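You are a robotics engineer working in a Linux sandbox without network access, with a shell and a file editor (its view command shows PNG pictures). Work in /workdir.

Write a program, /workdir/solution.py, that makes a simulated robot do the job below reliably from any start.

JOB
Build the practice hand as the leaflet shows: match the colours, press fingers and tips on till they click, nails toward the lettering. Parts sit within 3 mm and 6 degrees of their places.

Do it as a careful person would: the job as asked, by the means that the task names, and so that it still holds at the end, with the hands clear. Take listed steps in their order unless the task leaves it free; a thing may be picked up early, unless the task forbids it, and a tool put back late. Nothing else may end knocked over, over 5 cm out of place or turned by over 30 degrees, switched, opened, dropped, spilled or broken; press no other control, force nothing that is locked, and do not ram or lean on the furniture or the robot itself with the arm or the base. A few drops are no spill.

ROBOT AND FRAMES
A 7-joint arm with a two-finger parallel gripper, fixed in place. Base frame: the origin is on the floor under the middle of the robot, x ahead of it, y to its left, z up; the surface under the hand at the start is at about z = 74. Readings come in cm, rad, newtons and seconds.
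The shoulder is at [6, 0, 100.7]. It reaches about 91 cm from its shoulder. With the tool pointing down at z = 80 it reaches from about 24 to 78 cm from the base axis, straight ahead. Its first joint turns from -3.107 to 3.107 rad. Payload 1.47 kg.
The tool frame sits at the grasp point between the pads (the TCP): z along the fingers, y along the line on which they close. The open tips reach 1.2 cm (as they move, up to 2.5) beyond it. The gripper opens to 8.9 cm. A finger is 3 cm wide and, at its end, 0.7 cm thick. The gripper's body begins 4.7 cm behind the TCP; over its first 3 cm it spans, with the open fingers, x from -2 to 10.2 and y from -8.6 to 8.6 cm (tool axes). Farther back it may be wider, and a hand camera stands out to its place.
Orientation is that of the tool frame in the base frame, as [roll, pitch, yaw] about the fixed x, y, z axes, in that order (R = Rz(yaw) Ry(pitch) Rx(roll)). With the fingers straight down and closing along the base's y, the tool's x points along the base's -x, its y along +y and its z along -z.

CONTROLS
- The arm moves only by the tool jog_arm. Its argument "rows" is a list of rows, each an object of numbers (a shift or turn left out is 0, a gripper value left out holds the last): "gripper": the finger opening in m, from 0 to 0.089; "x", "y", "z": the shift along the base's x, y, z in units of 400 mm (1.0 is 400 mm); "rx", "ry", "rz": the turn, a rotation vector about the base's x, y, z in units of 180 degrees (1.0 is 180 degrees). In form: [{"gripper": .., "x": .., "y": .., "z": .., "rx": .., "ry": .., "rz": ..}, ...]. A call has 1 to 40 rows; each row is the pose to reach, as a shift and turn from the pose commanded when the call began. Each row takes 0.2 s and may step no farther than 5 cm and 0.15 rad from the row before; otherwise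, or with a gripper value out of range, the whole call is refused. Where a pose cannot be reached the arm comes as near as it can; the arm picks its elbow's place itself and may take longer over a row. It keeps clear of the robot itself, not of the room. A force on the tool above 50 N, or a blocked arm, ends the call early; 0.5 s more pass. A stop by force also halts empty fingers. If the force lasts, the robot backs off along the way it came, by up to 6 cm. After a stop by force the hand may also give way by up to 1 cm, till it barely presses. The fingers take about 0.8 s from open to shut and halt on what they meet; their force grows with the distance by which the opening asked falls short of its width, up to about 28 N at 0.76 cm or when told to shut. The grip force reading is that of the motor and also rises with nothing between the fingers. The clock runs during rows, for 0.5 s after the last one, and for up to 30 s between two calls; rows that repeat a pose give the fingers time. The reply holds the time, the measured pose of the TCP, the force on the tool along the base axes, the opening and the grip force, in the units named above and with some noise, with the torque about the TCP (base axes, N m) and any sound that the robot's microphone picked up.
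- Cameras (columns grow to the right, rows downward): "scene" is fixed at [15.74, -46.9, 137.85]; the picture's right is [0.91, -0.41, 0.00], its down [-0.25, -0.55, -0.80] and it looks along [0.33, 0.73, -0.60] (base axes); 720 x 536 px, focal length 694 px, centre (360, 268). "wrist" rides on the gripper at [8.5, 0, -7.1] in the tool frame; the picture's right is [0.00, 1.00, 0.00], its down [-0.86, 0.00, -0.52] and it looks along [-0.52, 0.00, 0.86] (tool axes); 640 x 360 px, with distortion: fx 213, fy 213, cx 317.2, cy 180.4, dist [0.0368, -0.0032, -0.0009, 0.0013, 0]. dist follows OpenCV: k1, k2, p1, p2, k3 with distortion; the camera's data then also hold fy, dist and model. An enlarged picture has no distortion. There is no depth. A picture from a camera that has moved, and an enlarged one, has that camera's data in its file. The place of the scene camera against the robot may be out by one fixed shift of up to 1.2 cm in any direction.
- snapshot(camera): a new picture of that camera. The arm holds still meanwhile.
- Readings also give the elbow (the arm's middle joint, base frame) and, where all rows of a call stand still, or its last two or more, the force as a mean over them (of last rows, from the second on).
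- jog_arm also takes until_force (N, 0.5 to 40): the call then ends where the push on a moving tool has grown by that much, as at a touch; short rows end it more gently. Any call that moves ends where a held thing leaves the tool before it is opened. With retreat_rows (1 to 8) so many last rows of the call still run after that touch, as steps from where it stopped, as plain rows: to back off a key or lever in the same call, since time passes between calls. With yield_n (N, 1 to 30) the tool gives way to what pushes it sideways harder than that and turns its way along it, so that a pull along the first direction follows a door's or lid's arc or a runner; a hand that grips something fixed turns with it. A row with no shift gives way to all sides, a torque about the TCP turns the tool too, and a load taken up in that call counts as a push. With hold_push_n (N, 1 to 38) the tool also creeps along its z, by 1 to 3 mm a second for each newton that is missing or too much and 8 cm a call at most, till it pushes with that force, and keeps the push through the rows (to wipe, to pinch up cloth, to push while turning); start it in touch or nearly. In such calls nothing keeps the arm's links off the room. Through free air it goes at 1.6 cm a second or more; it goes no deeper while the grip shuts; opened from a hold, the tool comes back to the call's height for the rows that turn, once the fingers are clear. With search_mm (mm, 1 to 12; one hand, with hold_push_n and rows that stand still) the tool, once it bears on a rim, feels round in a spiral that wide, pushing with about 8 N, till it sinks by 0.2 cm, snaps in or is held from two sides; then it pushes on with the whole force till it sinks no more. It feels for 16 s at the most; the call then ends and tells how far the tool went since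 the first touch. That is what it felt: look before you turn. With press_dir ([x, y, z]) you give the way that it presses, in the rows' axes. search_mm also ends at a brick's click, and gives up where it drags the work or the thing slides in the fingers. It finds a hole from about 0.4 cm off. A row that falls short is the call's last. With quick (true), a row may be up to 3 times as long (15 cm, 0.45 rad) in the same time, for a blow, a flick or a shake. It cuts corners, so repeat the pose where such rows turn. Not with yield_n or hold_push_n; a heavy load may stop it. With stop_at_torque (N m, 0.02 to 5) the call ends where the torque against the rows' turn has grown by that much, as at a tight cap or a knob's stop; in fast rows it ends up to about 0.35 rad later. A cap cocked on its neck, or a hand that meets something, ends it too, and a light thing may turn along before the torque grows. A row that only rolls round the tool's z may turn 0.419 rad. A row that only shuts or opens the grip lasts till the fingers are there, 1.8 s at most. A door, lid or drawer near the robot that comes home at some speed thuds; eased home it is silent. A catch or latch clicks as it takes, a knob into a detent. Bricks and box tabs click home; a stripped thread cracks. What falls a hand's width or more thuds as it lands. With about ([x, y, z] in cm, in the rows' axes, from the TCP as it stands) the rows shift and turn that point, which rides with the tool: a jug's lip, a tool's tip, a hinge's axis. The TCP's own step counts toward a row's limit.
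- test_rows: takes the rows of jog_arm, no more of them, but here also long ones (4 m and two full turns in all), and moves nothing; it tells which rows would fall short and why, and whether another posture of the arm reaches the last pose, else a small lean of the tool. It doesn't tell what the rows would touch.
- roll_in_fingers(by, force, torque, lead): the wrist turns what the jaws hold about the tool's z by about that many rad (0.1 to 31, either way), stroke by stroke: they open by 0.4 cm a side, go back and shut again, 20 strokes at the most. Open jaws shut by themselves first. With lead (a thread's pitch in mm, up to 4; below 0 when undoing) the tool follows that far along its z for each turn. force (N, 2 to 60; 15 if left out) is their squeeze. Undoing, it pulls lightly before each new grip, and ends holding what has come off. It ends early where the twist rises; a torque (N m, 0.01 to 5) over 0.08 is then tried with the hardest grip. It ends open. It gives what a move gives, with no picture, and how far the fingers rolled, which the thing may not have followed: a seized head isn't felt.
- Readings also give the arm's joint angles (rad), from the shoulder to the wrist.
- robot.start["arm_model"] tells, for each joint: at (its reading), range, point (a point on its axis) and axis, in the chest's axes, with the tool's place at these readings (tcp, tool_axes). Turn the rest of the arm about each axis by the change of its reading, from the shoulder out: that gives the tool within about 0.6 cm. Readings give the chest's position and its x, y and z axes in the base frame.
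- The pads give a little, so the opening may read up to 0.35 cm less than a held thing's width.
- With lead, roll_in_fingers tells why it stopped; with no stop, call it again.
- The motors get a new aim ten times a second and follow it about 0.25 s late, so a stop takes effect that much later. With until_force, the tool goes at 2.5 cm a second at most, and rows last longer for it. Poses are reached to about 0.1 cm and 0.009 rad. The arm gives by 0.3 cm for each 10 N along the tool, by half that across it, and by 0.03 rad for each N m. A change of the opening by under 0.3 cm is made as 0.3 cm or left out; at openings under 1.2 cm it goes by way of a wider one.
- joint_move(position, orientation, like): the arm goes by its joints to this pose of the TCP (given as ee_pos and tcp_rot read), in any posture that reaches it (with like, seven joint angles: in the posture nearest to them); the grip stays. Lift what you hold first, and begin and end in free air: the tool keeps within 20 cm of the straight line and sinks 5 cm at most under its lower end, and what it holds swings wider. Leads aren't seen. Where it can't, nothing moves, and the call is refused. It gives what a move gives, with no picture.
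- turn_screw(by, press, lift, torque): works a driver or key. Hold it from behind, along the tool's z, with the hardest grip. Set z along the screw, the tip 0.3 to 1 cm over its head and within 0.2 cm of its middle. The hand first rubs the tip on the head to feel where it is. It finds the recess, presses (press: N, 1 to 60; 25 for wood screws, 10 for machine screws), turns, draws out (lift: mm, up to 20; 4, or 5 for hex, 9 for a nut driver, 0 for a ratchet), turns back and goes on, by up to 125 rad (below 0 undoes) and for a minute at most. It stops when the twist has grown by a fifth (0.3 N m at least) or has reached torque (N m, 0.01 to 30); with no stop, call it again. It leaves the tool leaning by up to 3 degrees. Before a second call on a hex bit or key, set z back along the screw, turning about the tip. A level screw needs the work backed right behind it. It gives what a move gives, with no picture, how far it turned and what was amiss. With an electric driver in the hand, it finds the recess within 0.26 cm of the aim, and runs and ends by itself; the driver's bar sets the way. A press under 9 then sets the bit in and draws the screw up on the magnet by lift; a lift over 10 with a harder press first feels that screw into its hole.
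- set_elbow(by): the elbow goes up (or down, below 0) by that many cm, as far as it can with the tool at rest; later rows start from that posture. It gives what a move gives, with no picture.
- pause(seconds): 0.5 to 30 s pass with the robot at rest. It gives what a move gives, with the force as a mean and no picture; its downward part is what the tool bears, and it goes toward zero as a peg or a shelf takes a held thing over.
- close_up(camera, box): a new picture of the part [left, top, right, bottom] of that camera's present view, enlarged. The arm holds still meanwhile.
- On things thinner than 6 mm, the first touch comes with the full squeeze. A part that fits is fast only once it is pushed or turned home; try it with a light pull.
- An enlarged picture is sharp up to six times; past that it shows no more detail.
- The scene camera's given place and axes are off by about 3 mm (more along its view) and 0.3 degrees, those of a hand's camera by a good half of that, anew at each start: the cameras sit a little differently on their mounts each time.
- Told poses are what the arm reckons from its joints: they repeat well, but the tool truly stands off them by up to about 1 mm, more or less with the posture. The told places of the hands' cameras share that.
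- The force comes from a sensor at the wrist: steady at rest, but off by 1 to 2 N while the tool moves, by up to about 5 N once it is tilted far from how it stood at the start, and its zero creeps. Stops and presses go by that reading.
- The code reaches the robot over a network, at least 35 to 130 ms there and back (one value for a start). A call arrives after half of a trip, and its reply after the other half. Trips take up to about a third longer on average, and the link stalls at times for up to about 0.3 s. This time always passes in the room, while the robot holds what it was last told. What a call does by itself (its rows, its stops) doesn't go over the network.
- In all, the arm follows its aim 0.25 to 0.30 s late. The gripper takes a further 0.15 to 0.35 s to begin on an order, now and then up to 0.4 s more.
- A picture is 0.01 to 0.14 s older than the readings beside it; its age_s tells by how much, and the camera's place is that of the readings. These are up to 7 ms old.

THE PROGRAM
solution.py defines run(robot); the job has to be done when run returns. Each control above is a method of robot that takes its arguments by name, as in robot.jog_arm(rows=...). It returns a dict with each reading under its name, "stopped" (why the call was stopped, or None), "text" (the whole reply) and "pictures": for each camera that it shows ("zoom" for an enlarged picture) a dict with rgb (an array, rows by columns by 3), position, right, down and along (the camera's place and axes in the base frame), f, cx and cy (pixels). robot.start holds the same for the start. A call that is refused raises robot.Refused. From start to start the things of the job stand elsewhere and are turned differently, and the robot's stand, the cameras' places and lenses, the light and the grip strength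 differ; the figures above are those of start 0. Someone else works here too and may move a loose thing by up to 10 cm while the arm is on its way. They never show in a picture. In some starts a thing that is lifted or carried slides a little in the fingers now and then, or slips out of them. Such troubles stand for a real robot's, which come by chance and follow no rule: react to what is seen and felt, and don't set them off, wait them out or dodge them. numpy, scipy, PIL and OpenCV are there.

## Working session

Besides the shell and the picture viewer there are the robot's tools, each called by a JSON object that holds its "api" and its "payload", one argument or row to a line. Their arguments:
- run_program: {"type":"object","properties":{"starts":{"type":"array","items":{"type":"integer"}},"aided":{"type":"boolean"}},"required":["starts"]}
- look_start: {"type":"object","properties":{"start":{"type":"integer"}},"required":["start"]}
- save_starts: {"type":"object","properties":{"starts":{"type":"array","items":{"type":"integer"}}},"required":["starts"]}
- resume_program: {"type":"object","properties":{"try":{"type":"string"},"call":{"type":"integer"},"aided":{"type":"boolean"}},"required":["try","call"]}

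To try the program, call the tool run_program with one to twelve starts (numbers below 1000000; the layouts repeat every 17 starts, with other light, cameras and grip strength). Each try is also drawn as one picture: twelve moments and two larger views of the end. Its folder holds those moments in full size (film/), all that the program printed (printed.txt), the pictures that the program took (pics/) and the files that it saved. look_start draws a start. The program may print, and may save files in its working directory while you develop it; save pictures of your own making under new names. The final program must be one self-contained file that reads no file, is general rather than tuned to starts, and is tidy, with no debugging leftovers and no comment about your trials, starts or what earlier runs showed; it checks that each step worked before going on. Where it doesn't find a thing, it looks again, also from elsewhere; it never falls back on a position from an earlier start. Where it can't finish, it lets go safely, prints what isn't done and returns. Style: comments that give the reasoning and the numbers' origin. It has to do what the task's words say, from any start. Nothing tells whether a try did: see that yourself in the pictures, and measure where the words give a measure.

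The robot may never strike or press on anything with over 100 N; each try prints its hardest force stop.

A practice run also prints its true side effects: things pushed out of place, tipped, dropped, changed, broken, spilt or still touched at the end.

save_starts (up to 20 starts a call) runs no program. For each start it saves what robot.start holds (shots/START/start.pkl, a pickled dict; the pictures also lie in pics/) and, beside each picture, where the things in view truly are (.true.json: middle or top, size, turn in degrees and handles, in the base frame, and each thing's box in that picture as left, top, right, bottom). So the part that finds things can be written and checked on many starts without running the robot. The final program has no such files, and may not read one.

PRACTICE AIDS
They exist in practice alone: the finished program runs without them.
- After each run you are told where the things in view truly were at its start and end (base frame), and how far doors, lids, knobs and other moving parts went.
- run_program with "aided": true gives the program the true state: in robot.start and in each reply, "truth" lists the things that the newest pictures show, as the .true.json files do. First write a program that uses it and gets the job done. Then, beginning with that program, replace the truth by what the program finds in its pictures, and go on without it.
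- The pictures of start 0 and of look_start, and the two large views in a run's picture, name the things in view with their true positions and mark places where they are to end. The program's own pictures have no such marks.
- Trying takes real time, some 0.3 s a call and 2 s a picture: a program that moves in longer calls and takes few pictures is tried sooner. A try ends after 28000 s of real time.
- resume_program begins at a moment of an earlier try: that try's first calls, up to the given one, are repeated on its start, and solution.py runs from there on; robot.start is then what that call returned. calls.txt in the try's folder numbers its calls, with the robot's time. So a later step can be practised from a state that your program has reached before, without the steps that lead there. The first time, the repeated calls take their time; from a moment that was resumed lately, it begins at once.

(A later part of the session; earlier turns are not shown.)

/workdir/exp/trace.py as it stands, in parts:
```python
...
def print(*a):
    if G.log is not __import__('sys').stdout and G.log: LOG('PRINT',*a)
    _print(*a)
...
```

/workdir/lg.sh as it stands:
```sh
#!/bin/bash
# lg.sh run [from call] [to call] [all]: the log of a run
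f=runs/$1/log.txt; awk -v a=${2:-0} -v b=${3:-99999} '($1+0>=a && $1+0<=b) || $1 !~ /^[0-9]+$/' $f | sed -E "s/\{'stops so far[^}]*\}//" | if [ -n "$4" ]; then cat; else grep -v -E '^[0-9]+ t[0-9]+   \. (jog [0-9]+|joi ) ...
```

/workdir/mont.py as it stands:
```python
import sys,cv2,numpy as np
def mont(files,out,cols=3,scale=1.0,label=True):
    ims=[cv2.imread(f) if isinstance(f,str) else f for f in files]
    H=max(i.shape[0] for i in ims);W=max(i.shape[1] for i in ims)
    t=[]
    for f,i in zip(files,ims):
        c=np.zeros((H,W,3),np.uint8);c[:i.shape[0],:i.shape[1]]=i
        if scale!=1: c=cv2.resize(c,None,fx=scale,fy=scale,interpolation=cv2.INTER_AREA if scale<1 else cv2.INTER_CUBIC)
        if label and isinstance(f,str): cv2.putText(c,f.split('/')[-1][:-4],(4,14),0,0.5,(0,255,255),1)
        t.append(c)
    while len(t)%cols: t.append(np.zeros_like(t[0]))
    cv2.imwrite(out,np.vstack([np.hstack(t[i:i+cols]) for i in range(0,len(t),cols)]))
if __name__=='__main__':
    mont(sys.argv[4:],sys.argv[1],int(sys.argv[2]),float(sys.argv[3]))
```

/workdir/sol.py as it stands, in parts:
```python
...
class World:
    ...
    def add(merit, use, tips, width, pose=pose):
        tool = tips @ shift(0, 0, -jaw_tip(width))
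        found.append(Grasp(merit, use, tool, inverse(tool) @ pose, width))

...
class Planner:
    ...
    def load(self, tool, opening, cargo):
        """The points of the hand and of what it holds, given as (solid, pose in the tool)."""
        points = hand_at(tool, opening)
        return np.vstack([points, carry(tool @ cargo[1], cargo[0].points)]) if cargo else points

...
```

```bash
cd /workdir; grep -E "====|slid \[[^]]*\]$|eased|seated|PRINT|set down|END|held|jaws|calibr|elbow" runs/019_start0/log.txt | cut -c1-150 | head -150
```

```text
10 t13 jaws 0.74 [0.03 -0.11 0.16]
11 t15 calibrated True [8.51 0.03 -7.21] [1.04 1.02 1.04]
42 t31 ==== build ring 0 cpu 10
58 t64 held ring q 0.83 slid [-0.00 0.01 0.03] turned [-0.4 -1.5 0.3] T(0) d[-0.03 0.03 0.03] tilt 1/0 yaw -167/13
66 t74 held ring q 0.96 slid [0.04 0.01 0.03] turned [-0.2 -1.3 -0.1] T(0) d[-0.01 0.02 -0.09] tilt 1/1 yaw 50/-131
71 t81 slid [0.11 0.02 -0.03]
71 t81 eased [0.09 0.00 -0.03] 0
78 t88 seated ring [-0.06 0.06 0.01] [-0.1 0.0 -0.4] T(0) d[-0.01 -0.02 -0.01] tilt 0/0 yaw -130/-131
78 t88 ==== build palm 0 cpu 12
93 t104 held palm q 0.91 slid [-0.01 -0.02 0.02] turned [0.1 -0.3 -0.1] T(0) d[0.03 -0.01 -0.05] tilt 0/0 yaw -83/-83
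101 t113 held palm q 0.90 slid [0.01 0.01 0.01] turned [-0.0 0.1 -0.0] T(0) d[0.04 0.03 -0.07] tilt 0/1 yaw -130/-131
106 t118 slid [0.01 0.06 -0.01]
106 t118 eased [0.03 0.02 -0.01] 0
110 t122 seated palm [-0.05 -0.02 -0.01] [0.0 -0.0 0.1] T(0) d[-0.01 -0.01 0.00] tilt 0/0 yaw -130/-130
110 t122 ==== build red finger 0 cpu 14
120 t134 PRINT red finger: too little room to take the red finger that way
120 t134 ==== build red finger 1 cpu 14
130 t147 PRINT red finger: too little room to take the red finger that way
130 t147 ==== build red finger 2 cpu 16
131 t149 elbow 0.87 [0.45 0.08 -0.48 -0.00 0.08 0.14 -0.02]
147 t168 held red finger q 0.96 slid [0.01 -0.01 0.00] turned [-0.6 0.1 0.1] T(0) d[-0.03 -0.08 0.05] tilt 95/94 yaw 146/-45
150 t173 held red finger q 0.97 slid [-0.00 0.00 0.00] turned [-0.2 0.2 -0.0] T(0) d[0.00 -0.03 -0.03] tilt 90/89 yaw 179/2
152 t176 set down [0.01 0.05 -0.03]
154 t178 ==== build red finger 3 cpu 18
156 t182 elbow 0.95 [0.28 0.04 -0.30 0.01 0.16 -0.01 -0.12]
158 t186 elbow 1.09 [0.29 0.05 -0.33 0.00 0.18 -0.00 -0.13]
165 t192 elbow 1.31 [0.22 0.04 -0.26 0.00 0.13 -0.00 -0.09]
174 t202 held red finger q 0.99 slid [0.03 0.00 -0.00] turned [-0.5 -0.0 -0.1] T(0) d[0.02 -0.01 0.01] tilt 93/94 yaw 177/-15
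179 t213 held red finger q 0.97 slid [0.00 0.00 0.01] turned [0.7 -0.2 -0.2] T(0) d[0.01 -0.03 -0.03] tilt 0/1 yaw -74/145
181 t216 set down [0.03 -0.05 0.03]
183 t219 ==== build red finger 4 cpu 20
199 t236 held red finger q 0.96 slid [-0.00 -0.00 0.02] turned [-0.1 -0.4 -1.7] T(0) d[-0.02 -0.06 -0.06] tilt 1/0 yaw -132/145
206 t243 held red finger q 0.95 slid [-0.01 0.00 0.01] turned [-0.0 0.2 -3.6] T(0) d[-0.00 0.02 -0.05] tilt 0/0 yaw -126/147
211 t248 slid [0.10 0.08 -0.04]
214 t254 eased [0.19 0.15 -0.31] 1
218 t258 seated red finger [0.11 -0.01 0.01] [-0.1 0.2 0.1] T(0) d[0.04 -0.02 -0.08] tilt 0/0 yaw -130/145
218 t258 ==== build red tip 0 cpu 21
234 t276 held red tip q 0.96 slid [0.09 0.05 0.01] turned [2.7 -1.8 -0.6] T(0) d[0.00 0.03 -0.06] tilt 92/93 yaw 46/41
239 t286 held red tip q 0.87 slid [0.02 0.01 -0.00] turned [1.9 -0.8 -0.5] T(0) d[-0.02 0.04 -0.03] tilt 1/1 yaw 152/150
241 t289 set down [-0.01 0.04 0.05]
243 t292 ==== build red tip 1 cpu 23
250 t298 elbow 1.06 [-0.29 0.05 0.35 -0.01 -0.17 0.06 0.11]
259 t309 held red tip q 0.98 slid [0.03 -0.01 0.00] turned [0.5 0.1 -0.9] T(0) d[0.04 -0.01 0.03] tilt 1/0 yaw 148/149
260 t310 elbow 0.89 [-0.17 0.03 0.21 -0.00 -0.16 0.02 0.10]
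268 t319 held red tip q 0.94 slid [0.01 0.01 -0.00] turned [0.0 0.1 -0.1] T(0) d[0.02 -0.04 -0.02] tilt 0/1 yaw -130/-129
273 t324 slid [0.05 -0.00 0.64]
277 t331 eased [0.24 0.13 -0.15] 1
281 t335 seated red tip [0.03 0.06 0.00] [0.6 -0.0 -0.1] T(0) d[-0.04 -0.06 -0.01] tilt 1/0 yaw -130/-129
281 t335 ==== build orange finger 0 cpu 24
296 t351 held orange finger q 0.90 slid [0.05 0.01 -0.01] turned [0.5 0.1 -0.3] T(0) d[-0.01 0.01 0.01] tilt 91/91 yaw 7/141
301 t362 held orange finger q 0.95 slid [-0.00 -0.01 -0.00] turned [1.5 -0.1 -0.9] T(0) d[0.04 0.02 -0.02] tilt 0/0 yaw 167/73
303 t366 set down [0.01 0.01 -0.02]
305 t368 ==== build orange finger 1 cpu 26
321 t387 held orange finger q 0.98 slid [0.01 0.01 0.02] turned [-0.3 -0.6 -0.3] T(0) d[0.04 -0.01 -0.03] tilt 1/0 yaw -180/70
328 t393 held orange finger q 0.94 slid [-0.02 -0.01 0.01] turned [0.2 0.1 0.9] T(0) d[0.01 0.02 0.01] tilt 0/1 yaw -131/120
333 t398 slid [0.05 0.04 0.12]
335 t402 eased [0.10 0.09 -0.03] 1
339 t406 seated orange finger [0.01 -0.01 -0.00] [0.1 0.0 0.0] T(0) d[0.03 -0.02 -0.08] tilt 0/0 yaw -130/121
339 t406 ==== build green finger 0 cpu 28
355 t427 held green finger q 0.99 slid [0.04 -0.02 -0.00] turned [-0.5 -0.1 0.5] T(0) d[0.02 -0.01 -0.05] tilt 91/91 yaw -153/-151
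356 t429 elbow 0.93 [-0.23 0.04 0.26 0.01 -0.15 -0.04 0.11]
358 t433 elbow 1.30 [-0.23 0.04 0.26 0.01 -0.12 -0.06 0.08]
360 t436 elbow 1.80 [-0.26 0.04 0.29 0.02 -0.13 -0.09 0.08]
363 t440 held green finger q 0.91 slid [-0.01 0.00 0.01] turned [-0.3 0.2 0.3] T(0) d[-0.04 0.05 -0.02] tilt 0/1 yaw 15/-66
365 t443 set down [0.07 -0.05 -0.02]
367 t446 ==== build green finger 1 cpu 30
368 t447 elbow 1.28 [-0.24 0.04 0.27 0.01 -0.10 -0.09 0.05]
384 t466 held green finger q 0.95 slid [-0.01 -0.01 0.01] turned [0.0 -0.5 0.1] T(0) d[-0.02 -0.01 -0.04] tilt 1/0 yaw 174/-67
391 t472 held green finger q 0.90 slid [-0.01 0.00 0.01] turned [-0.1 0.1 0.3] T(0) d[-0.03 -0.02 -0.01] tilt 0/0 yaw -130/-10
396 t478 slid [0.07 0.01 0.14]
398 t482 eased [0.13 0.05 0.02] 1
402 t486 seated green finger [0.00 0.02 0.00] [0.1 -0.1 0.0] T(0) d[0.05 -0.04 -0.09] tilt 0/0 yaw -130/-10
402 t486 ==== build blue finger 0 cpu 32
418 t506 held blue finger q 0.97 slid [-0.00 0.01 0.02] turned [-0.0 -0.6 2.4] T(0) d[-0.05 -0.01 -0.03] tilt 1/0 yaw 175/-90
425 t512 held blue finger q 0.99 slid [-0.02 -0.00 0.01] turned [0.0 0.1 -1.6] T(0) d[-0.01 -0.00 0.00] tilt 0/0 yaw -129/-35
430 t520 slid [-0.02 0.02 0.14]
434 t527 eased [-0.03 0.01 -0.06] 1
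438 t531 seated blue finger [-0.01 0.00 -0.00] [0.1 -0.1 0.1] T(0) d[0.02 -0.08 -0.03] tilt 0/0 yaw -130/-36
438 t531 ==== build purple finger 0 cpu 34
454 t549 held purple finger q 0.91 slid [-0.01 0.01 0.03] turned [-0.2 -0.8 -0.6] T(0) d[0.01 -0.01 -0.07] tilt 1/0 yaw -172/-91
461 t555 held purple finger q 0.93 slid [-0.02 0.00 0.01] turned [-0.1 -0.0 1.6] T(0) d[-0.04 -0.01 -0.04] tilt 0/1 yaw -132/-49
466 t562 slid [0.03 -0.04 0.10]
470 t569 eased [0.07 0.04 -0.37] 1
474 t573 seated purple finger [-0.03 0.03 -0.01] [0.1 0.1 -0.0] T(0) d[0.04 -0.01 -0.06] tilt 0/0 yaw -130/-54
474 t573 ==== build orange tip 0 cpu 35
491 t595 held orange tip q 0.95 slid [0.03 0.04 0.00] turned [5.3 -0.4 -2.2] T(0) d[-0.01 -0.05 0.00] tilt 93/93 yaw -15/-16
494 t602 elbow 3.78 [-0.31 0.05 0.34 0.02 -0.14 -0.13 0.07]
497 t606 held orange tip q 0.89 slid [-0.02 0.01 0.01] turned [-0.0 0.2 0.1] T(0) d[-0.01 0.02 0.00] tilt 0/0 yaw -105/-105
499 t609 set down [0.05 -0.03 0.02]
501 t612 ==== build orange tip 1 cpu 37
502 t613 elbow 1.91 [-0.21 0.04 0.24 0.01 -0.10 -0.11 0.03]
507 t617 PRINT orange tip: the orange tip has moved
507 t617 ==== build orange tip 2 cpu 37
524 t640 held orange tip q 0.96 slid [0.00 -0.04 0.01] turned [-0.4 -0.4 0.2] T(0) d[0.02 0.01 0.00] tilt 91/92 yaw -8/-9
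529 t651 held orange tip q 0.91 slid [0.00 -0.00 0.00] turned [-0.3 -0.1 0.2] T(0) d[-0.00 -0.03 -0.04] tilt 0/0 yaw 104/105
531 t654 set down [0.03 0.02 0.01]
533 t657 ==== build orange tip 3 cpu 38
551 t682 held orange tip q 0.94 slid [-0.02 0.01 0.01] turned [0.7 -0.4 0.6] T(0) d[-0.03 -0.06 0.02] tilt 1/0 yaw 104/106
559 t692 held orange tip q 0.96 slid [-0.02 -0.01 0.01] turned [0.1 -0.1 -1.4] T(0) d[0.03 0.01 -0.02] tilt 0/1 yaw -129/-128
564 t697 slid [0.10 0.09 0.85]
569 t701 slid [0.23 0.20 0.86]
574 t706 slid [-0.06 -0.06 0.87]
579 t711 slid [0.17 -0.08 0.89]
584 t715 slid [-0.10 0.11 0.86]
589 t720 slid [0.19 0.27 1.17]
594 t725 slid [-0.07 -0.14 0.86]
595 t726 PRINT orange tip: the orange tip does not go on
595 t726 ==== build orange tip 4 cpu 40
599 t731 held orange tip q 0.82 slid [-0.04 0.04 -0.01] turned [0.4 0.8 -0.9] T(0) d[0.07 -0.04 -0.04] tilt 1/7 yaw -149/-149
601 t734 set down [-0.03 -0.00 0.07]
603 t736 ==== build orange tip 5 cpu 40
618 t750 held orange tip q 0.98 slid [0.03 -0.00 0.01] turned [0.4 -0.3 -0.3] T(0) d[-0.02 -0.04 0.06] tilt 1/0 yaw -150/-150
625 t757 held orange tip q 0.95 slid [-0.01 0.00 0.01] turned [0.1 -0.1 -0.0] T(0) d[-0.03 0.03 -0.00] tilt 0/1 yaw -130/-130
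630 t762 slid [0.09 0.00 0.90]
635 t766 slid [0.16 0.07 0.83]
640 t771 slid [0.00 -0.02 0.89]
645 t776 slid [0.18 0.04 0.86]
650 t781 slid [-0.02 0.12 0.87]
655 t787 slid [0.15 0.23 0.86]
660 t792 slid [-0.13 -0.11 0.96]
661 t793 PRINT orange tip: the orange tip does not go on
661 t793 ==== build orange tip 6 cpu 41
665 t798 held orange tip q 0.85 slid [-0.04 0.05 -0.01] turned [1.0 0.8 -0.4] T(0) d[0.06 0.03 -0.02] tilt 1/7 yaw -150/-150
667 t801 set down [0.01 0.02 0.04]
669 t804 ==== build orange tip 7 cpu 42
684 t818 held orange tip q 0.98 slid [0.04 -0.00 0.01] turned [0.3 -0.2 -0.5] T(0) d[0.01 0.04 -0.02] tilt 0/0 yaw -150/-150
691 t824 held orange tip q 0.97 slid [-0.00 -0.00 0.00] turned [0.1 0.0 0.2] T(0) d[0.04 0.04 0.04] tilt 0/0 yaw -130/-130
696 t829 slid [0.02 0.00 0.86]
701 t834 slid [0.10 0.14 0.87]
706 t839 slid [0.00 0.01 0.91]
711 t843 slid [0.18 -0.08 0.85]
716 t848 slid [-0.07 0.16 0.89]
721 t853 slid [0.23 0.28 1.14]
726 t857 slid [-0.09 -0.26 1.04]
727 t858 PRINT orange tip: the orange tip does not go on
727 t858 ==== build orange tip 8 cpu 43
731 t863 held orange tip q 0.84 slid [-0.01 0.06 -0.00] turned [1.0 0.6 -1.2] T(0) d[0.07 0.04 0.01] tilt 1/9 yaw -149/-149
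733 t866 set down [0.04 0.01 0.09]
735 t869 ==== build orange tip 9 cpu 44
750 t885 held orange tip q 0.97 slid [0.04 0.00 0.02] turned [0.7 -0.3 -0.1] T(0) d[0.01 -0.04 -0.01] tilt 1/0 yaw -152/-151
757 t892 held orange tip q 0.95 slid [-0.01 -0.00 0.01] turned [0.0 0.0 -0.4] T(0) d[0.00 0.01 -0.04] tilt 0/1 yaw -130/-129
762 t897 slid [0.08 0.10 0.86]
767 t902 slid [0.10 0.09 0.87]
772 t906 slid [-0.04 -0.05 0.87]
777 t911 slid [0.19 -0.04 0.88]
782 t916 slid [-0.05 0.18 0.86]
787 t920 slid [0.19 0.34 1.17]
792 t925 slid [-0.09 -0.10 0.81]
793 t926 PRINT orange tip: the orange tip does not go on
793 t926 ==== build orange tip 10 cpu 45
```

```bash
cd /workdir && grep -E "====|slid \[[^]]*\]$|eased|seated|PRINT|set down|END|held|jaws|calibr|confirm .* tip" runs/019_start9/log.txt | cut -c1-150 | tail -95
```

```text
346 t426 ==== build green finger 1 cpu 29
362 t444 held green finger q 0.98 slid [0.02 -0.01 0.02] turned [0.0 -0.7 -0.3] T(0) d[0.03 0.07 0.01] tilt 1/0 yaw -86/134
369 t450 held green finger q 0.95 slid [-0.00 -0.01 0.01] turned [0.1 0.1 -1.7] T(0) d[0.05 0.10 -0.03] tilt 0/1 yaw -25/-166
374 t457 slid [-0.01 0.04 0.15]
378 t464 eased [-0.02 0.16 0.01] 1
382 t468 seated green finger [-0.03 0.05 -0.01] [-0.2 -0.2 0.1] T(0) d[-0.01 0.03 -0.10] tilt 0/0 yaw -26/-167
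382 t468 ==== build blue finger 0 cpu 31
388 t474 confirm blue tip q 0.69 v1 moved [0.08 -0.19 -0.01] 9.3 T(0) d[0.23 -0.07 0.26] tilt 88/92 yaw 87/73
398 t485 held blue finger q 0.93 slid [0.01 0.01 0.01] turned [0.4 -0.4 0.1] T(0) d[-0.01 -0.01 -0.09] tilt 91/91 yaw -47/33
402 t494 held blue finger q 0.97 slid [0.01 -0.00 -0.00] turned [-0.4 0.1 0.2] T(0) d[-0.05 0.14 -0.05] tilt 0/0 yaw -91/167
404 t497 set down [-0.01 0.01 -0.05]
406 t499 ==== build blue finger 1 cpu 33
422 t518 held blue finger q 0.98 slid [-0.01 -0.01 0.01] turned [-0.0 -0.5 -0.0] T(0) d[-0.02 0.06 -0.04] tilt 1/0 yaw -88/168
429 t524 held blue finger q 0.98 slid [0.06 -0.01 0.03] turned [0.1 -0.5 -2.8] T(0) d[-0.08 0.06 0.05] tilt 1/1 yaw -23/-130
434 t531 slid [-0.00 0.08 0.20]
437 t537 eased [-0.06 0.11 0.07] 1
441 t540 seated blue finger [-0.01 -0.02 -0.01] [-0.0 -0.1 0.1] T(0) d[0.04 0.01 -0.04] tilt 0/0 yaw -26/-134
441 t540 ==== build purple finger 0 cpu 35
456 t558 held purple finger q 0.91 slid [0.01 -0.00 0.00] turned [0.4 -0.2 -0.0] T(0) d[0.09 0.09 -0.05] tilt 92/92 yaw 80/-110
461 t568 held purple finger q 0.93 slid [-0.06 -0.00 0.01] turned [-0.2 -3.6 0.0] T(0) d[-0.03 0.03 0.00] tilt 3/5 yaw 15/-86
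463 t572 set down [-0.01 -0.03 0.01]
465 t574 ==== build purple finger 1 cpu 37
482 t594 held purple finger q 0.96 slid [-0.05 0.01 0.03] turned [-0.0 -1.0 0.1] T(0) d[0.02 0.05 0.00] tilt 1/0 yaw -95/-86
490 t602 held purple finger q 0.98 slid [-0.02 -0.01 0.01] turned [0.2 -0.1 0.2] T(0) d[0.07 0.06 -0.07] tilt 0/1 yaw -26/-16
495 t608 slid [0.02 0.02 0.09]
499 t615 eased [0.04 0.06 -0.12] 1
503 t619 seated purple finger [-0.14 0.02 -0.01] [-0.2 -0.2 0.0] T(0) d[-0.07 0.03 -0.07] tilt 0/0 yaw -26/-15
503 t619 ==== build orange tip 0 cpu 39
508 t624 confirm orange tip q 0.95 v1 moved [0.02 -0.05 0.03] 2.2 T(0) d[0.02 0.02 0.11] tilt 96/91 yaw -167/174
512 t629 confirm orange tip q 0.98 v1 moved [0.01 0.01 -0.09] 4.4 T(0) d[0.02 0.03 0.02] tilt 92/91 yaw 175/174
518 t635 held orange tip q 0.95 slid [0.04 -0.05 0.00] turned [0.2 0.1 -0.2] T(0) d[0.04 0.01 0.02] tilt 91/91 yaw 175/173
522 t643 held orange tip q 0.93 slid [-0.00 -0.00 -0.00] turned [0.6 0.1 -0.3] T(0) d[-0.10 -0.02 -0.05] tilt 0/1 yaw 151/151
524 t646 set down [0.02 0.01 0.02]
526 t649 ==== build orange tip 1 cpu 40
533 t659 confirm orange tip q 0.90 v1 moved [0.22 0.11 -0.36] 1.2 T(0) d[0.02 0.13 0.28] tilt 0/0 yaw 149/150
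537 t663 confirm orange tip q 0.87 v1 moved [0.02 -0.04 -0.26] 0.7 T(0) d[0.03 0.09 0.02] tilt 0/0 yaw 149/150
543 t670 held orange tip q 0.98 slid [0.01 -0.00 0.01] turned [0.8 -0.1 -0.4] T(0) d[0.03 0.05 -0.05] tilt 1/0 yaw 149/150
552 t682 held orange tip q 0.96 slid [-0.01 0.01 0.01] turned [0.4 0.0 0.0] T(0) d[0.03 0.08 0.02] tilt 0/1 yaw -27/-26
557 t687 slid [-0.06 0.04 0.61]
560 t692 eased [-0.12 0.13 -0.01] 1
564 t696 confirm orange tip q 0.82 v1 moved [0.07 0.06 0.00] 0.8 T(0) d[0.06 0.06 -0.11] tilt 1/1 yaw -26/-25
564 t696 seated orange tip [0.03 0.06 0.00] [-0.7 0.0 0.3] T(0) d[0.06 0.06 -0.11] tilt 1/1 yaw -26/-25
564 t696 ==== build green tip 0 cpu 41
571 t706 confirm green tip q 0.99 v1 moved [-0.03 -0.01 -0.02] 1.6 T(0) d[-0.08 0.09 -0.04] tilt 93/92 yaw 73/75
575 t710 confirm green tip q 0.92 v1 moved [0.01 -0.09 -0.06] 1.6 T(0) d[-0.07 -0.01 -0.09] tilt 92/92 yaw 76/75
581 t717 held green tip q 0.97 slid [0.03 0.04 -0.00] turned [2.7 -0.1 -1.2] T(0) d[0.01 0.01 -0.03] tilt 92/92 yaw 74/75
587 t727 held green tip q 0.92 slid [0.00 0.00 0.00] turned [0.2 0.1 0.1] T(0) d[-0.01 0.06 -0.04] tilt 0/0 yaw -60/-60
589 t730 set down [0.07 0.01 -0.01]
591 t733 ==== build green tip 1 cpu 42
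597 t738 confirm green tip q 0.89 v1 moved [-0.09 0.17 -0.40] 1.2 T(0) d[-0.01 -0.06 0.26] tilt 0/0 yaw -61/-60
601 t742 confirm green tip q 0.92 v1 moved [0.02 0.05 -0.26] 0.9 T(0) d[0.02 -0.01 -0.00] tilt 0/0 yaw -60/-60
607 t749 held green tip q 0.96 slid [0.00 -0.01 0.00] turned [0.4 -0.1 -0.6] T(0) d[-0.02 0.06 -0.01] tilt 0/0 yaw -60/-60
614 t756 held green tip q 0.97 slid [-0.00 -0.01 -0.00] turned [-0.1 0.3 -0.7] T(0) d[0.06 0.07 0.02] tilt 0/0 yaw -26/-26
619 t761 slid [-0.04 0.10 0.85]
624 t766 slid [-0.04 0.07 0.66]
627 t771 eased [-0.13 0.23 0.02] 1
631 t774 confirm green tip q 0.68 v1 moved [-0.01 0.08 -0.01] 8.4 T(0) d[0.05 0.03 -0.02] tilt 0/1 yaw -35/-27
631 t774 seated green tip [-0.04 0.05 -0.01] [-0.4 -0.0 -8.4] T(0) d[0.05 0.03 -0.02] tilt 0/1 yaw -35/-27
638 t783 eased [-0.05 0.01 -0.01] 1
640 t786 ==== build green tip 2 cpu 43
642 t787 confirm green tip q 0.72 v1 moved [-0.01 0.05 -0.01] 3.9 T(0) d[0.14 0.10 -0.13] tilt 1/1 yaw -30/-19
642 t787 seated green tip [-0.03 0.06 -0.01] [0.6 -0.0 -3.8] T(0) d[0.14 0.10 -0.13] tilt 1/1 yaw -30/-19
642 t787 ==== build blue tip 0 cpu 43
649 t796 confirm blue tip q 0.98 v1 moved [-0.12 0.10 -0.12] 2.1 T(0) d[-0.04 0.12 0.00] tilt 93/92 yaw 69/73
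653 t800 confirm blue tip q 0.87 v1 moved [0.00 -0.06 0.01] 1.2 T(0) d[-0.04 0.06 0.01] tilt 92/92 yaw 74/73
659 t807 held blue tip q 0.98 slid [0.03 0.04 0.01] turned [0.3 -0.5 0.1] T(0) d[-0.05 0.09 -0.03] tilt 92/92 yaw 72/72
663 t814 held blue tip q 0.91 slid [-0.00 0.01 -0.00] turned [0.5 -0.1 -0.2] T(0) d[-0.06 0.13 -0.03] tilt 0/0 yaw 166/164
665 t818 set down [-0.00 -0.05 -0.00]
667 t820 ==== build blue tip 1 cpu 44
672 t824 confirm blue tip q 0.87 v1 moved [-0.12 0.07 -0.53] 14.0 T(0) d[-0.05 0.15 0.20] tilt 0/0 yaw 151/165
676 t828 confirm blue tip q 0.90 v1 moved [-0.02 -0.05 -0.19] 11.7 T(0) d[-0.07 0.09 0.01] tilt 0/0 yaw 163/165
682 t836 held blue tip q 0.95 slid [-0.01 -0.00 0.00] turned [0.8 0.0 -1.7] T(0) d[-0.10 0.10 -0.00] tilt 1/0 yaw 164/165
690 t846 held blue tip q 0.97 slid [-0.01 0.00 0.01] turned [0.4 -0.1 0.0] T(0) d[0.02 0.05 -0.04] tilt 0/0 yaw -26/-26
695 t851 slid [-0.02 0.08 0.87]
700 t856 slid [-0.08 0.12 0.65]
703 t861 eased [-0.09 0.11 -0.01] 1
707 t865 confirm blue tip q 0.57 v1 moved [-0.01 -0.01 -0.01] 16.4 T(0) d[0.12 0.07 -0.01] tilt 0/1 yaw -43/-26
711 t870 confirm blue tip q 0.96 v1 moved [0.02 0.09 0.01] 0.6 T(0) d[0.15 0.17 0.00] tilt 1/1 yaw -26/-26
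711 t870 seated blue tip [-0.01 0.08 0.01] [-0.5 -0.2 0.4] T(0) d[0.15 0.17 0.00] tilt 1/1 yaw -26/-26
711 t870 ==== build purple tip 0 cpu 45
718 t879 confirm purple tip q 0.98 v1 moved [-0.12 0.17 -0.02] 2.8 T(0) d[-0.07 0.06 -0.01] tilt 93/92 yaw 102/105
722 t883 confirm purple tip q 0.96 v1 moved [0.04 -0.08 -0.05] 2.3 T(0) d[-0.03 -0.02 -0.06] tilt 91/92 yaw 108/105
728 t890 held purple tip q 0.96 slid [0.03 0.06 0.01] turned [4.6 -0.1 -0.9] T(0) d[-0.06 -0.00 -0.01] tilt 91/92 yaw 105/103
736 t902 held purple tip q 0.94 slid [-0.00 0.00 0.00] turned [0.4 0.0 -0.0] T(0) d[0.01 -0.02 -0.08] tilt 0/0 yaw -30/-30
738 t905 set down [-0.08 0.02 -0.04]
740 t908 ==== build purple tip 1 cpu 47
746 t912 confirm purple tip q 0.86 v1 moved [0.39 0.13 -0.49] 8.5 T(0) d[0.05 -0.00 0.18] tilt 0/0 yaw -39/-27
750 t917 confirm purple tip q 0.91 v1 moved [-0.02 0.06 -0.19] 11.2 T(0) d[0.03 0.06 -0.02] tilt 0/0 yaw -27/-27
756 t926 held purple tip q 0.98 slid [0.02 -0.00 0.02] turned [0.8 -0.6 0.1] T(0) d[0.06 0.05 -0.11] tilt 1/0 yaw -27/-27
763 t932 held purple tip q 0.98 slid [-0.01 0.01 0.02] turned [0.7 -0.2 -0.0] T(0) d[0.03 0.08 -0.02] tilt 1/1 yaw -26/-26
768 t938 slid [0.01 0.02 0.72]
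771 t943 eased [0.00 0.08 -0.11] 1
775 t947 confirm purple tip q 0.81 v1 moved [0.01 0.09 -0.01] 3.4 T(0) d[-0.02 0.11 0.02] tilt 1/0 yaw -30/-26
775 t947 seated purple tip [-0.03 0.07 -0.01] [-0.6 0.1 -3.4] T(0) d[-0.02 0.11 0.02] tilt 1/0 yaw -30/-26
775 t947 END cpu 47
```

```bash
cd /workdir && grep -E "====|pushed|slid \[[^]]*\]$" runs/019_start9/log.txt | cut -c1-100 | grep -B1 -A0 -E "pushed|slid" | grep -v "^--" | head -70; ./lg.sh 019_start0 555 580 all; ./lg.sh 019_start9 612 642 all
```

```text
42 t32 ==== build ring 0 cpu 11
70 t75 slid [-0.01 0.03 -0.02]
74 t79 ==== build palm 0 cpu 13
106 t120 slid [-0.02 0.02 -0.02]
135 t158 ==== build red finger 1 cpu 16
164 t190 slid [-0.16 0.12 -0.06]
165 t192 pushed 12 [-0.21 0.27 -0.14] 0
166 t194 pushed 19 [-0.27 0.36 -0.32] 0
167 t195 pushed 26 [-0.31 0.38 -0.53] 1
221 t267 ==== build red tip 2 cpu 22
250 t299 slid [-0.07 0.05 0.62]
251 t300 pushed 12 [-0.42 0.32 0.27] 0
252 t302 pushed 19 [-0.43 0.52 0.15] 0
253 t304 pushed 26 [-0.50 0.61 -0.47] 1
283 t342 ==== build orange finger 1 cpu 25
313 t380 slid [-0.06 -0.01 0.10]
314 t381 pushed 12 [-0.17 0.29 0.06] 0
315 t383 pushed 19 [-0.27 0.41 -0.01] 0
316 t384 pushed 26 [-0.37 0.47 -0.17] 1
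346 t426 ==== build green finger 1 cpu 29
374 t457 slid [-0.01 0.04 0.15]
375 t459 pushed 12 [0.02 0.20 0.13] 0
376 t460 pushed 19 [-0.03 0.33 0.09] 0
377 t462 pushed 26 [-0.06 0.31 0.02] 1
406 t499 ==== build blue finger 1 cpu 33
434 t531 slid [-0.00 0.08 0.20]
435 t533 pushed 12 [0.02 0.15 0.15] 0
436 t534 pushed 19 [-0.00 0.19 0.04] 1
465 t574 ==== build purple finger 1 cpu 37
495 t608 slid [0.02 0.02 0.09]
496 t610 pushed 12 [0.11 0.11 0.06] 0
497 t612 pushed 19 [0.19 0.25 0.04] 0
498 t613 pushed 26 [0.23 0.28 -0.10] 1
526 t649 ==== build orange tip 1 cpu 40
557 t687 slid [-0.06 0.04 0.61]
558 t688 pushed 12 [-0.21 0.28 0.44] 0
559 t690 pushed 19 [-0.27 0.39 -0.06] 1
591 t733 ==== build green tip 1 cpu 42
619 t761 slid [-0.04 0.10 0.85]
624 t766 slid [-0.04 0.07 0.66]
625 t767 pushed 12 [-0.07 0.31 0.47] 0
626 t769 pushed 19 [-0.13 0.41 0.01] 1
667 t820 ==== build blue tip 1 cpu 44
695 t851 slid [-0.02 0.08 0.87]
700 t856 slid [-0.08 0.12 0.65]
701 t858 pushed 12 [-0.02 0.27 0.49] 0
702 t859 pushed 19 [-0.09 0.32 0.02] 1
740 t908 ==== build purple tip 1 cpu 47
768 t938 slid [0.01 0.02 0.72]
769 t939 pushed 12 [0.09 0.14 0.43] 0
770 t941 pushed 19 [0.07 0.14 -0.11] 1
555 t689 cfm base q 0.99 v1 moved [0.01 -0.06 -0.02] 0.0 T(0) d[0.07 -0.06 -0.03] tilt 0/0 yaw -130/-130
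556 t689 confirm orange finger q 0.93 v1 moved [0.05 0.02 0.01] 0.1 T(0) d[0.01 -0.01 -0.10] tilt 0/0 yaw -130/121
557 t691   . jog 3  [46.88 28.63 96.65] F [0.2 0.2 -0.4] o 1.85 27.90   
557 t691 cfm travelled 3 [0.6 0.1 0.0 1.9 -0.0 1.1 -0.3] [0.1 -0.0 -0.1 0.0 0.0 -0.0 -0.0]
558 t692   . pau  {'seconds': 0.5} [46.87 28.62 96.65] F [0.2 0.2 -0.5] o 1.85 27.90   
559 t692 held orange tip q 0.96 slid [-0.02 -0.01 0.01] turned [0.1 -0.1 -1.4] T(0) d[0.03 0.01 -0.02] tilt 0/1 yaw -129/-128
560 t692 confirm orange finger q 1.00 v1 moved [-0.01 -0.02 -0.00] 0.2 T(0) d[0.00 -0.03 -0.10] tilt 0/0 yaw -130/121
561 t694   . jog 5 {'until_force': 5.0} [46.89 28.61 94.53] F [0.2 0.3 -0.3] o 1.85 28.00   
562 t695   . pau  {'seconds': 0.5} [46.90 28.61 94.54] F [0.2 0.4 -0.2] o 1.85 28.00   
563 t695 over [-0.01 -0.01 0.00]
564 t697   . jog 7 {'until_force': 5.0} [47.01 28.71 93.99] F [0.1 0.4 1.4] o 1.85 28.10  stopped in row 6: FORCE 
564 t697 slid [0.10 0.09 0.85]
565 t698   . jog 1  [46.94 28.59 94.28] F [0.3 0.4 -0.7] o 1.85 28.30   
566 t698   . jog 1 {'until_force': 5.0} [46.91 28.73 94.55] F [0.3 0.3 -0.4] o 1.85 28.40   
567 t699   . pau  {'seconds': 0.5} [46.94 28.72 94.56] F [0.3 0.3 -0.5] o 1.85 27.50   
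568 t699 over [-0.05 -0.00 0.02]
569 t701   . jog 7 {'until_force': 5.0} [47.14 28.82 94.00] F [0.2 0.5 0.9] o 1.85 28.30  stopped in row 6: FORCE 
569 t701 slid [0.23 0.20 0.86]
570 t702   . jog 1  [47.00 28.72 94.38] F [0.3 0.3 -0.3] o 1.85 27.90   
571 t703   . jog 1 {'until_force': 5.0} [46.82 28.61 94.51] F [0.3 0.2 -0.5] o 1.85 27.80   
572 t704   . pau  {'seconds': 0.5} [46.82 28.61 94.51] F [0.4 0.2 -0.4] o 1.85 27.90   
573 t704 over [-0.00 0.08 -0.02]
574 t706   . jog 7 {'until_force': 5.0} [46.85 28.56 94.01] F [0.1 0.6 1.4] o 1.85 27.90  stopped in row 6: FORCE 
574 t706 slid [-0.06 -0.06 0.87]
575 t707   . jog 1  [46.82 28.45 94.36] F [0.3 0.5 -0.1] o 1.85 28.00   
576 t708   . jog 1 {'until_force': 5.0} [46.96 28.51 94.45] F [0.0 0.2 -0.3] o 1.85 27.50   
577 t709   . pau  {'seconds': 0.5} [46.98 28.53 94.50] F [0.1 0.0 -0.1] o 1.85 28.30   
578 t709 over [-0.03 -0.01 -0.04]
579 t711   . jog 7 {'until_force': 5.0} [47.08 28.54 94.03] F [0.0 0.9 1.3] o 1.85 27.30  stopped in row 6: FORCE 
579 t711 slid [0.17 -0.08 0.89]
580 t712   . jog 1  [47.02 28.42 94.32] F [0.3 0.2 -0.4] o 1.85 27.30   
  File "solution.py", line 2107, in run
    try: _run(spy)
         ~~~~^^^^^
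  File "solution.py", line 1999, in run
    builder.build(part)
    ~~~~~~~~~~~~~^^^^^^
  File "solution.py", line 2094, in _build
    if not part.built: _bb(s,part)
                       ~~~^^^^^^^^
  File "solution.py", line 1992, in build
    raise Trouble(f"the {part.name} could not be built in")
<run_path>.Trouble: the orange tip could not be built in

612 t755   . jog 3  [9.47 55.66 97.87] F [-0.5 -1.5 0.0] o 1.84 28.00   
612 t755  travelled 3 [1.5 0.3 0.0 1.6 -0.0 1.2 -1.2] [-0.4 0.0 0.5 -0.0 -0.1 0.0 0.1]
613 t756   . pau  {'seconds': 0.5} [9.51 55.65 97.89] F [-0.3 -1.6 0.0] o 1.84 28.40   
614 t756 held green tip q 0.97 slid [-0.00 -0.01 -0.00] turned [-0.1 0.3 -0.7] T(0) d[0.06 0.07 0.02] tilt 0/0 yaw -26/-26
615 t756 confirm green finger q 1.00 v1 moved [-0.02 0.01 -0.01] 0.2 T(0) d[0.09 -0.01 -0.09] tilt 0/0 yaw -26/-166
616 t758   . jog 5 {'until_force': 5.0} [9.53 55.61 95.73] F [-0.2 -1.5 0.0] o 1.84 27.60   
617 t759   . pau  {'seconds': 0.5} [9.53 55.59 95.73] F [-0.4 -1.3 0.0] o 1.84 27.20   
618 t759 over [0.03 -0.05 -0.02]
619 t761   . jog 7 {'until_force': 5.0} [9.46 55.74 95.20] F [-0.4 -2.0 2.1] o 1.84 27.80  stopped in row 6: FORCE 
619 t761 slid [-0.04 0.10 0.85]
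620 t762   . jog 1  [9.50 55.68 95.47] F [-0.5 -1.6 -0.2] o 1.84 28.00   
621 t762   . jog 1 {'until_force': 5.0} [9.32 55.70 95.79] F [-0.4 -1.5 -0.1] o 1.84 28.20   
622 t764   . pau  {'seconds': 0.5} [9.34 55.70 95.76] F [-0.4 -1.6 -0.1] o 1.84 27.60   
623 t764 over [-0.05 -0.00 0.01]
624 t766   . jog 7 {'until_force': 5.0} [9.46 55.71 95.01] F [-0.4 -1.5 -1.9] o 1.84 28.40  stopped in row 7: FORCE 
624 t766 slid [-0.04 0.07 0.66]
625 t767   . jog 5 {'hold_push_n': 12} [9.41 55.93 94.82] F [-0.7 -3.1 11.7] o 1.84 28.00 [0.20 -0.05 0.00]  
625 t767 pushed 12 [-0.07 0.31 0.47] 0
626 t769   . jog 5 {'hold_push_n': 19} [9.35 56.03 94.36] F [-0.6 -4.4 16.9] o 1.84 27.70 [0.10 -0.06 0.01]  {'heard': 'snap'}
626 t769 pushed 19 [-0.13 0.41 0.01] 1
627 t771   . jog 8 {'hold_push_n': 3} [9.36 55.86 94.37] F [-0.3 -1.5 3.3] o 1.84 27.30 [0.31 -0.07 0.02]  
627 t771 eased [-0.13 0.23 0.02] 1
628 t772   . jog 1  [9.47 55.66 94.09] F [-0.5 -1.5 0.3] o 2.84 0.00   
629 t773   . jog 3  [9.41 55.69 99.08] F [-0.3 -1.5 0.0] o 2.84 0.00   
630 t774   . pau  {'seconds': 0.5} [9.40 55.69 99.07] F [-0.4 -1.5 0.1] o 2.84 0.00   
631 t774 confirm green tip q 0.68 v1 moved [-0.01 0.08 -0.01] 8.4 T(0) d[0.05 0.03 -0.02] tilt 0/1 yaw -35/-27
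631 t774 seated green tip [-0.04 0.05 -0.01] [-0.4 -0.0 -8.4] T(0) d[0.05 0.03 -0.02] tilt 0/1 yaw -35/-27
632 t776   . jog 2  [9.41 55.68 101.12] F [-0.5 -1.5 0.0] o 2.84 0.10   
633 t776   . jog 1  [9.41 55.68 101.13] F [-0.5 -1.5 0.1] o 2.84 0.00   
634 t778   . jog 2  [9.53 55.78 99.47] F [-0.2 -1.8 0.2] o 2.84 0.00   
634 t778  travelled 2 [1.5 0.3 0.0 1.6 -0.0 1.3 -1.0] [-0.4 0.0 0.5 -0.0 -0.1 0.0 0.1]
635 t778   . jog 1  [9.38 55.70 99.34] F [-0.6 -1.5 0.2] o 2.84 0.10   
636 t781   . jog 11 {'until_force': 4.0} [9.37 55.70 94.27] F [-0.4 -1.5 0.3] o 2.84 0.00   
637 t782   . jog 1  [9.37 55.71 94.29] F [-0.3 -1.3 0.5] o 1.84 27.70   
638 t783   . jog 2 {'stop_at_torque': 0.4} [9.37 55.70 94.29] F [-0.5 -1.3 0.2] o 1.84 28.20   
638 t783 eased [-0.05 0.01 -0.01] 1
639 t785   . jog 1  [9.37 55.70 94.29] F [-0.5 -1.5 0.3] o 2.92 0.10   
640 t786   . jog 3  [9.40 55.66 99.32] F [-0.5 -1.6 0.2] o 2.92 0.00   
640 t786 ==== build green tip 2 cpu 43
641 t787   . pau  {'seconds': 0.5} [9.42 55.67 99.29] F [-0.6 -1.6 0.2] o 2.92 0.10   
642 t787 confirm green tip q 0.72 v1 moved [-0.01 0.05 -0.01] 3.9 T(0) d[0.14 0.10 -0.13] tilt 1/1 yaw -30/-19
642 t787 seated green tip [-0.03 0.06 -0.01] [0.6 -0.0 -3.8] T(0) d[0.14 0.10 -0.13] tilt 1/1 yaw -30/-19
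642 t787 ==== build blue tip 0 cpu 43
```

```bash
cd /workdir && grep -E " set \{|elbow|travelled" runs/019_start0/log.txt | cut -c1-170 | sed -n 20,75p; grep -c . runs/019_start0/calls.txt; grep -i -m3 elbow runs/019_start0/calls.txt
```

```text
133 t155  travelled 26 [-0.3 -0.0 0.1 2.4 0.4 0.7 -1.5] [0.8 -0.0 -0.7 0.0 -0.0 -0.0 0.0]
139 t160  travelled 4 [0.0 0.3 0.0 2.2 -0.2 0.8 -0.8] [0.6 0.1 -0.7 0.0 0.3 -0.0 -0.2]
148 t172  travelled 12 [0.4 0.4 0.0 2.1 -0.3 0.8 -0.9] [0.5 0.0 -0.5 0.0 0.3 -0.0 -0.2]
156 t182 elbow 0.95 [0.28 0.04 -0.30 0.01 0.16 -0.01 -0.12]
158 t186 elbow 1.09 [0.29 0.05 -0.33 0.00 0.18 -0.00 -0.13]
159 t188  travelled 28 [0.7 0.4 -0.2 1.8 -0.1 1.1 2.4] [0.4 0.1 -0.5 -0.0 0.3 0.0 -0.2]
165 t192 elbow 1.31 [0.22 0.04 -0.26 0.00 0.13 -0.00 -0.09]
166 t194 cfm travelled 8 [0.2 0.3 -0.0 2.2 0.9 0.7 1.1] [0.2 0.0 -0.2 -0.0 0.1 0.0 -0.0]
177 t212 cfm travelled 32 [1.3 0.7 -0.1 1.8 -1.3 1.1 2.5] [-0.1 0.0 0.2 -0.0 -0.1 0.1 0.0]
185 t224  travelled 17 [0.8 0.1 -0.0 2.2 -0.0 0.5 0.0] [-0.5 0.0 0.5 -0.0 -0.1 0.0 0.1]
191 t228  travelled 3 [0.8 0.6 -0.0 1.7 0.0 0.8 0.0] [-0.3 0.0 0.4 -0.0 -0.3 0.0 0.2]
200 t239  travelled 9 [0.6 -0.1 0.0 2.2 0.0 1.0 -0.3] [-0.4 -0.0 0.4 -0.0 0.1 0.0 -0.0]
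204 t242  travelled 3 [0.6 0.3 0.0 1.9 -0.0 1.0 -0.2] [-0.4 0.0 0.4 -0.0 -0.1 0.0 0.1]
220 t263 cfm travelled 19 [0.1 -0.3 -0.0 2.7 -0.3 0.6 1.0] [-0.2 -0.0 0.3 0.0 0.1 -0.0 -0.1]
226 t268 cfm travelled 7 [-0.1 0.4 -0.0 2.0 0.2 1.2 0.3] [-0.1 0.0 0.1 0.0 -0.1 -0.0 0.0]
237 t284  travelled 30 [1.3 0.7 -0.1 1.9 -1.4 1.2 2.5] [-0.4 0.0 0.5 -0.0 -0.2 0.2 0.0]
244 t294  travelled 9 [1.2 0.4 -0.2 1.8 -0.2 1.0 1.6] [-0.7 0.1 0.9 -0.0 -0.4 0.1 0.3]
250 t298 elbow 1.06 [-0.29 0.05 0.35 -0.01 -0.17 0.06 0.11]
251 t300  travelled 3 [0.9 0.5 -0.1 1.7 0.1 0.9 1.4] [-0.5 0.1 0.6 -0.0 -0.4 0.0 0.3]
260 t310 elbow 0.89 [-0.17 0.03 0.21 -0.00 -0.16 0.02 0.10]
262 t315  travelled 16 [0.6 -0.1 0.0 2.3 0.0 0.9 -0.3] [-0.6 -0.0 0.6 -0.0 0.1 0.0 -0.1]
266 t318  travelled 6 [0.6 0.3 0.0 1.9 -0.0 1.0 -0.2] [-0.5 0.1 0.6 -0.0 -0.2 0.0 0.1]
282 t338 cfm travelled 13 [-0.3 -0.2 0.0 2.5 0.3 1.0 -2.2] [-0.0 0.0 0.0 -0.0 0.0 0.0 -0.0]
288 t344  travelled 9 [0.4 0.0 0.0 2.6 -0.8 0.9 -0.6] [-0.5 0.0 0.5 -0.0 -0.0 0.0 0.0]
299 t361 cfm travelled 34 [0.7 1.0 -0.1 1.2 -0.5 1.7 2.6] [-0.2 0.0 0.3 -0.0 -0.2 0.1 0.1]
307 t374  travelled 20 [0.4 -0.1 -0.0 2.5 -0.1 0.5 0.1] [-0.6 -0.0 0.6 0.0 0.2 0.0 -0.1]
313 t378  travelled 3 [0.4 0.3 -0.0 2.1 0.0 0.8 0.3] [-0.6 0.1 0.6 -0.0 -0.3 0.0 0.2]
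322 t389  travelled 8 [0.5 -0.2 0.0 2.3 0.0 0.9 -0.3] [-0.7 -0.1 0.7 -0.0 0.2 0.0 -0.1]
326 t392  travelled 3 [0.6 0.1 0.0 2.0 0.0 1.0 -0.3] [-0.7 0.0 0.8 0.0 -0.1 0.0 0.1]
341 t412  travelled 23 [0.5 0.1 -0.1 2.2 -0.3 0.9 1.7] [-0.6 0.0 0.7 -0.0 -0.1 0.0 0.1]
347 t419  travelled 11 [-0.1 0.5 -0.0 1.8 0.5 1.2 0.7] [-0.5 0.1 0.6 0.0 -0.3 -0.1 0.2]
356 t429 elbow 0.93 [-0.23 0.04 0.26 0.01 -0.15 -0.04 0.11]
358 t433 elbow 1.30 [-0.23 0.04 0.26 0.01 -0.12 -0.06 0.08]
360 t436 elbow 1.80 [-0.26 0.04 0.29 0.02 -0.13 -0.09 0.08]
361 t439  travelled 29 [-0.1 0.6 0.1 2.0 1.2 1.1 -2.5] [-0.5 0.1 0.6 0.0 -0.3 -0.2 0.1]
368 t447 elbow 1.28 [-0.24 0.04 0.27 0.01 -0.10 -0.09 0.05]
370 t453  travelled 20 [0.5 -0.1 -0.0 2.4 -0.2 0.6 0.6] [-0.4 -0.0 0.4 0.0 0.1 -0.0 -0.1]
376 t457  travelled 3 [0.4 0.3 -0.0 2.0 0.0 0.8 0.4] [-0.4 0.0 0.4 -0.0 -0.2 0.0 0.1]
385 t468  travelled 9 [0.5 -0.3 0.0 2.4 0.0 0.9 -0.3] [-0.4 -0.0 0.4 -0.0 0.2 0.0 -0.1]
389 t471  travelled 3 [0.6 0.0 0.0 2.0 -0.0 1.1 -0.3] [-0.5 0.0 0.5 -0.0 -0.0 0.0 0.0]
404 t493 cfm travelled 14 [-0.1 -0.2 0.0 2.5 0.0 0.6 -0.0] [-0.2 -0.0 0.2 -0.0 0.1 0.0 -0.0]
410 t497 cfm travelled 3 [-0.1 0.3 0.0 2.1 -0.0 0.8 -0.0] [-0.2 0.0 0.2 -0.0 -0.1 0.0 0.1]
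419 t508  travelled 9 [0.5 -0.3 0.0 2.5 0.0 1.0 -0.4] [-0.4 -0.0 0.4 -0.0 0.2 0.0 -0.1]
423 t511  travelled 3 [0.6 -0.1 0.0 2.1 0.0 1.1 -0.3] [-0.5 -0.0 0.5 -0.0 0.0 0.0 -0.0]
440 t537 cfm travelled 14 [0.1 -0.3 -0.0 2.7 0.1 0.5 -0.2] [-0.2 -0.0 0.2 -0.0 0.1 0.0 -0.1]
446 t541 cfm travelled 3 [0.1 0.2 0.0 2.3 -0.0 0.7 -0.1] [-0.3 0.0 0.3 0.0 -0.1 -0.0 0.1]
455 t552  travelled 7 [0.5 -0.4 0.0 2.5 0.0 1.0 -0.4] [-0.4 -0.0 0.4 -0.0 0.2 0.0 -0.2]
459 t554  travelled 3 [0.6 -0.1 0.0 2.2 0.0 1.1 -0.3] [-0.5 -0.0 0.5 -0.0 0.1 0.0 -0.1]
477 t581  travelled 29 [0.3 0.1 -0.1 2.3 -0.3 0.9 2.0] [-0.5 0.0 0.5 -0.0 -0.0 0.0 0.0]
483 t587  travelled 7 [-0.3 0.2 -0.0 2.3 0.6 0.9 0.9] [-0.4 0.0 0.4 0.0 -0.1 -0.1 0.1]
494 t602 elbow 3.78 [-0.31 0.05 0.34 0.02 -0.14 -0.13 0.07]
495 t605  travelled 32 [0.0 0.7 0.1 2.0 1.4 1.1 -2.6] [-0.5 0.1 0.6 0.0 -0.3 -0.3 0.1]
502 t613 elbow 1.91 [-0.21 0.04 0.24 0.01 -0.10 -0.11 0.03]
503 t616 cfm travelled 9 [0.2 0.2 0.1 2.1 0.3 0.7 -1.2] [-0.0 0.0 0.0 0.0 0.0 0.0 -0.0]
509 t624 cfm travelled 27 [0.7 0.7 -0.2 1.3 -0.1 1.3 2.4] [0.2 0.0 -0.3 -0.0 0.2 0.0 -0.1]
516 t632 cfm travelled 14 [0.4 0.4 0.0 2.1 1.0 0.5 1.3] [0.1 0.0 -0.2 -0.0 0.1 0.0 -0.0]
1123
131 148.8 s set_elbow
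156 182.1 s set_elbow
158 185.6 s set_elbow
```

View /workdir/runs/019_start9/film.png

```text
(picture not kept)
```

```bash
cd /workdir && python3 mont.py view/all.png 5 0.5 $(for s in $(seq 0 16); do ls shots/$s/pics/*scene.png; done) && python3 - <<'E'
import json,glob
names={}
for f in glob.glob('/workdir/shots/*/pics/*.true.json'):
    d=json.load(open(f)); d=d if isinstance(d,list) else d.get('things',d)
    for t in d: names.setdefault(t['name'],set()).add(int(f.split('/')[3]))
for k,v in names.items(): print(k,len(v))
E
```

```text
hand base 57
wrist ring 57
plastic palm 57
plastic thumb 57
red nailed fingertip 57
orange pegged finger 57
orange nailed fingertip 57
green pegged finger 57
green nailed fingertip 57
blue pegged finger 57
blue nailed fingertip 57
purple pegged finger 57
purple nailed fingertip 57
parts board 53
practice hand leaflet 14
```

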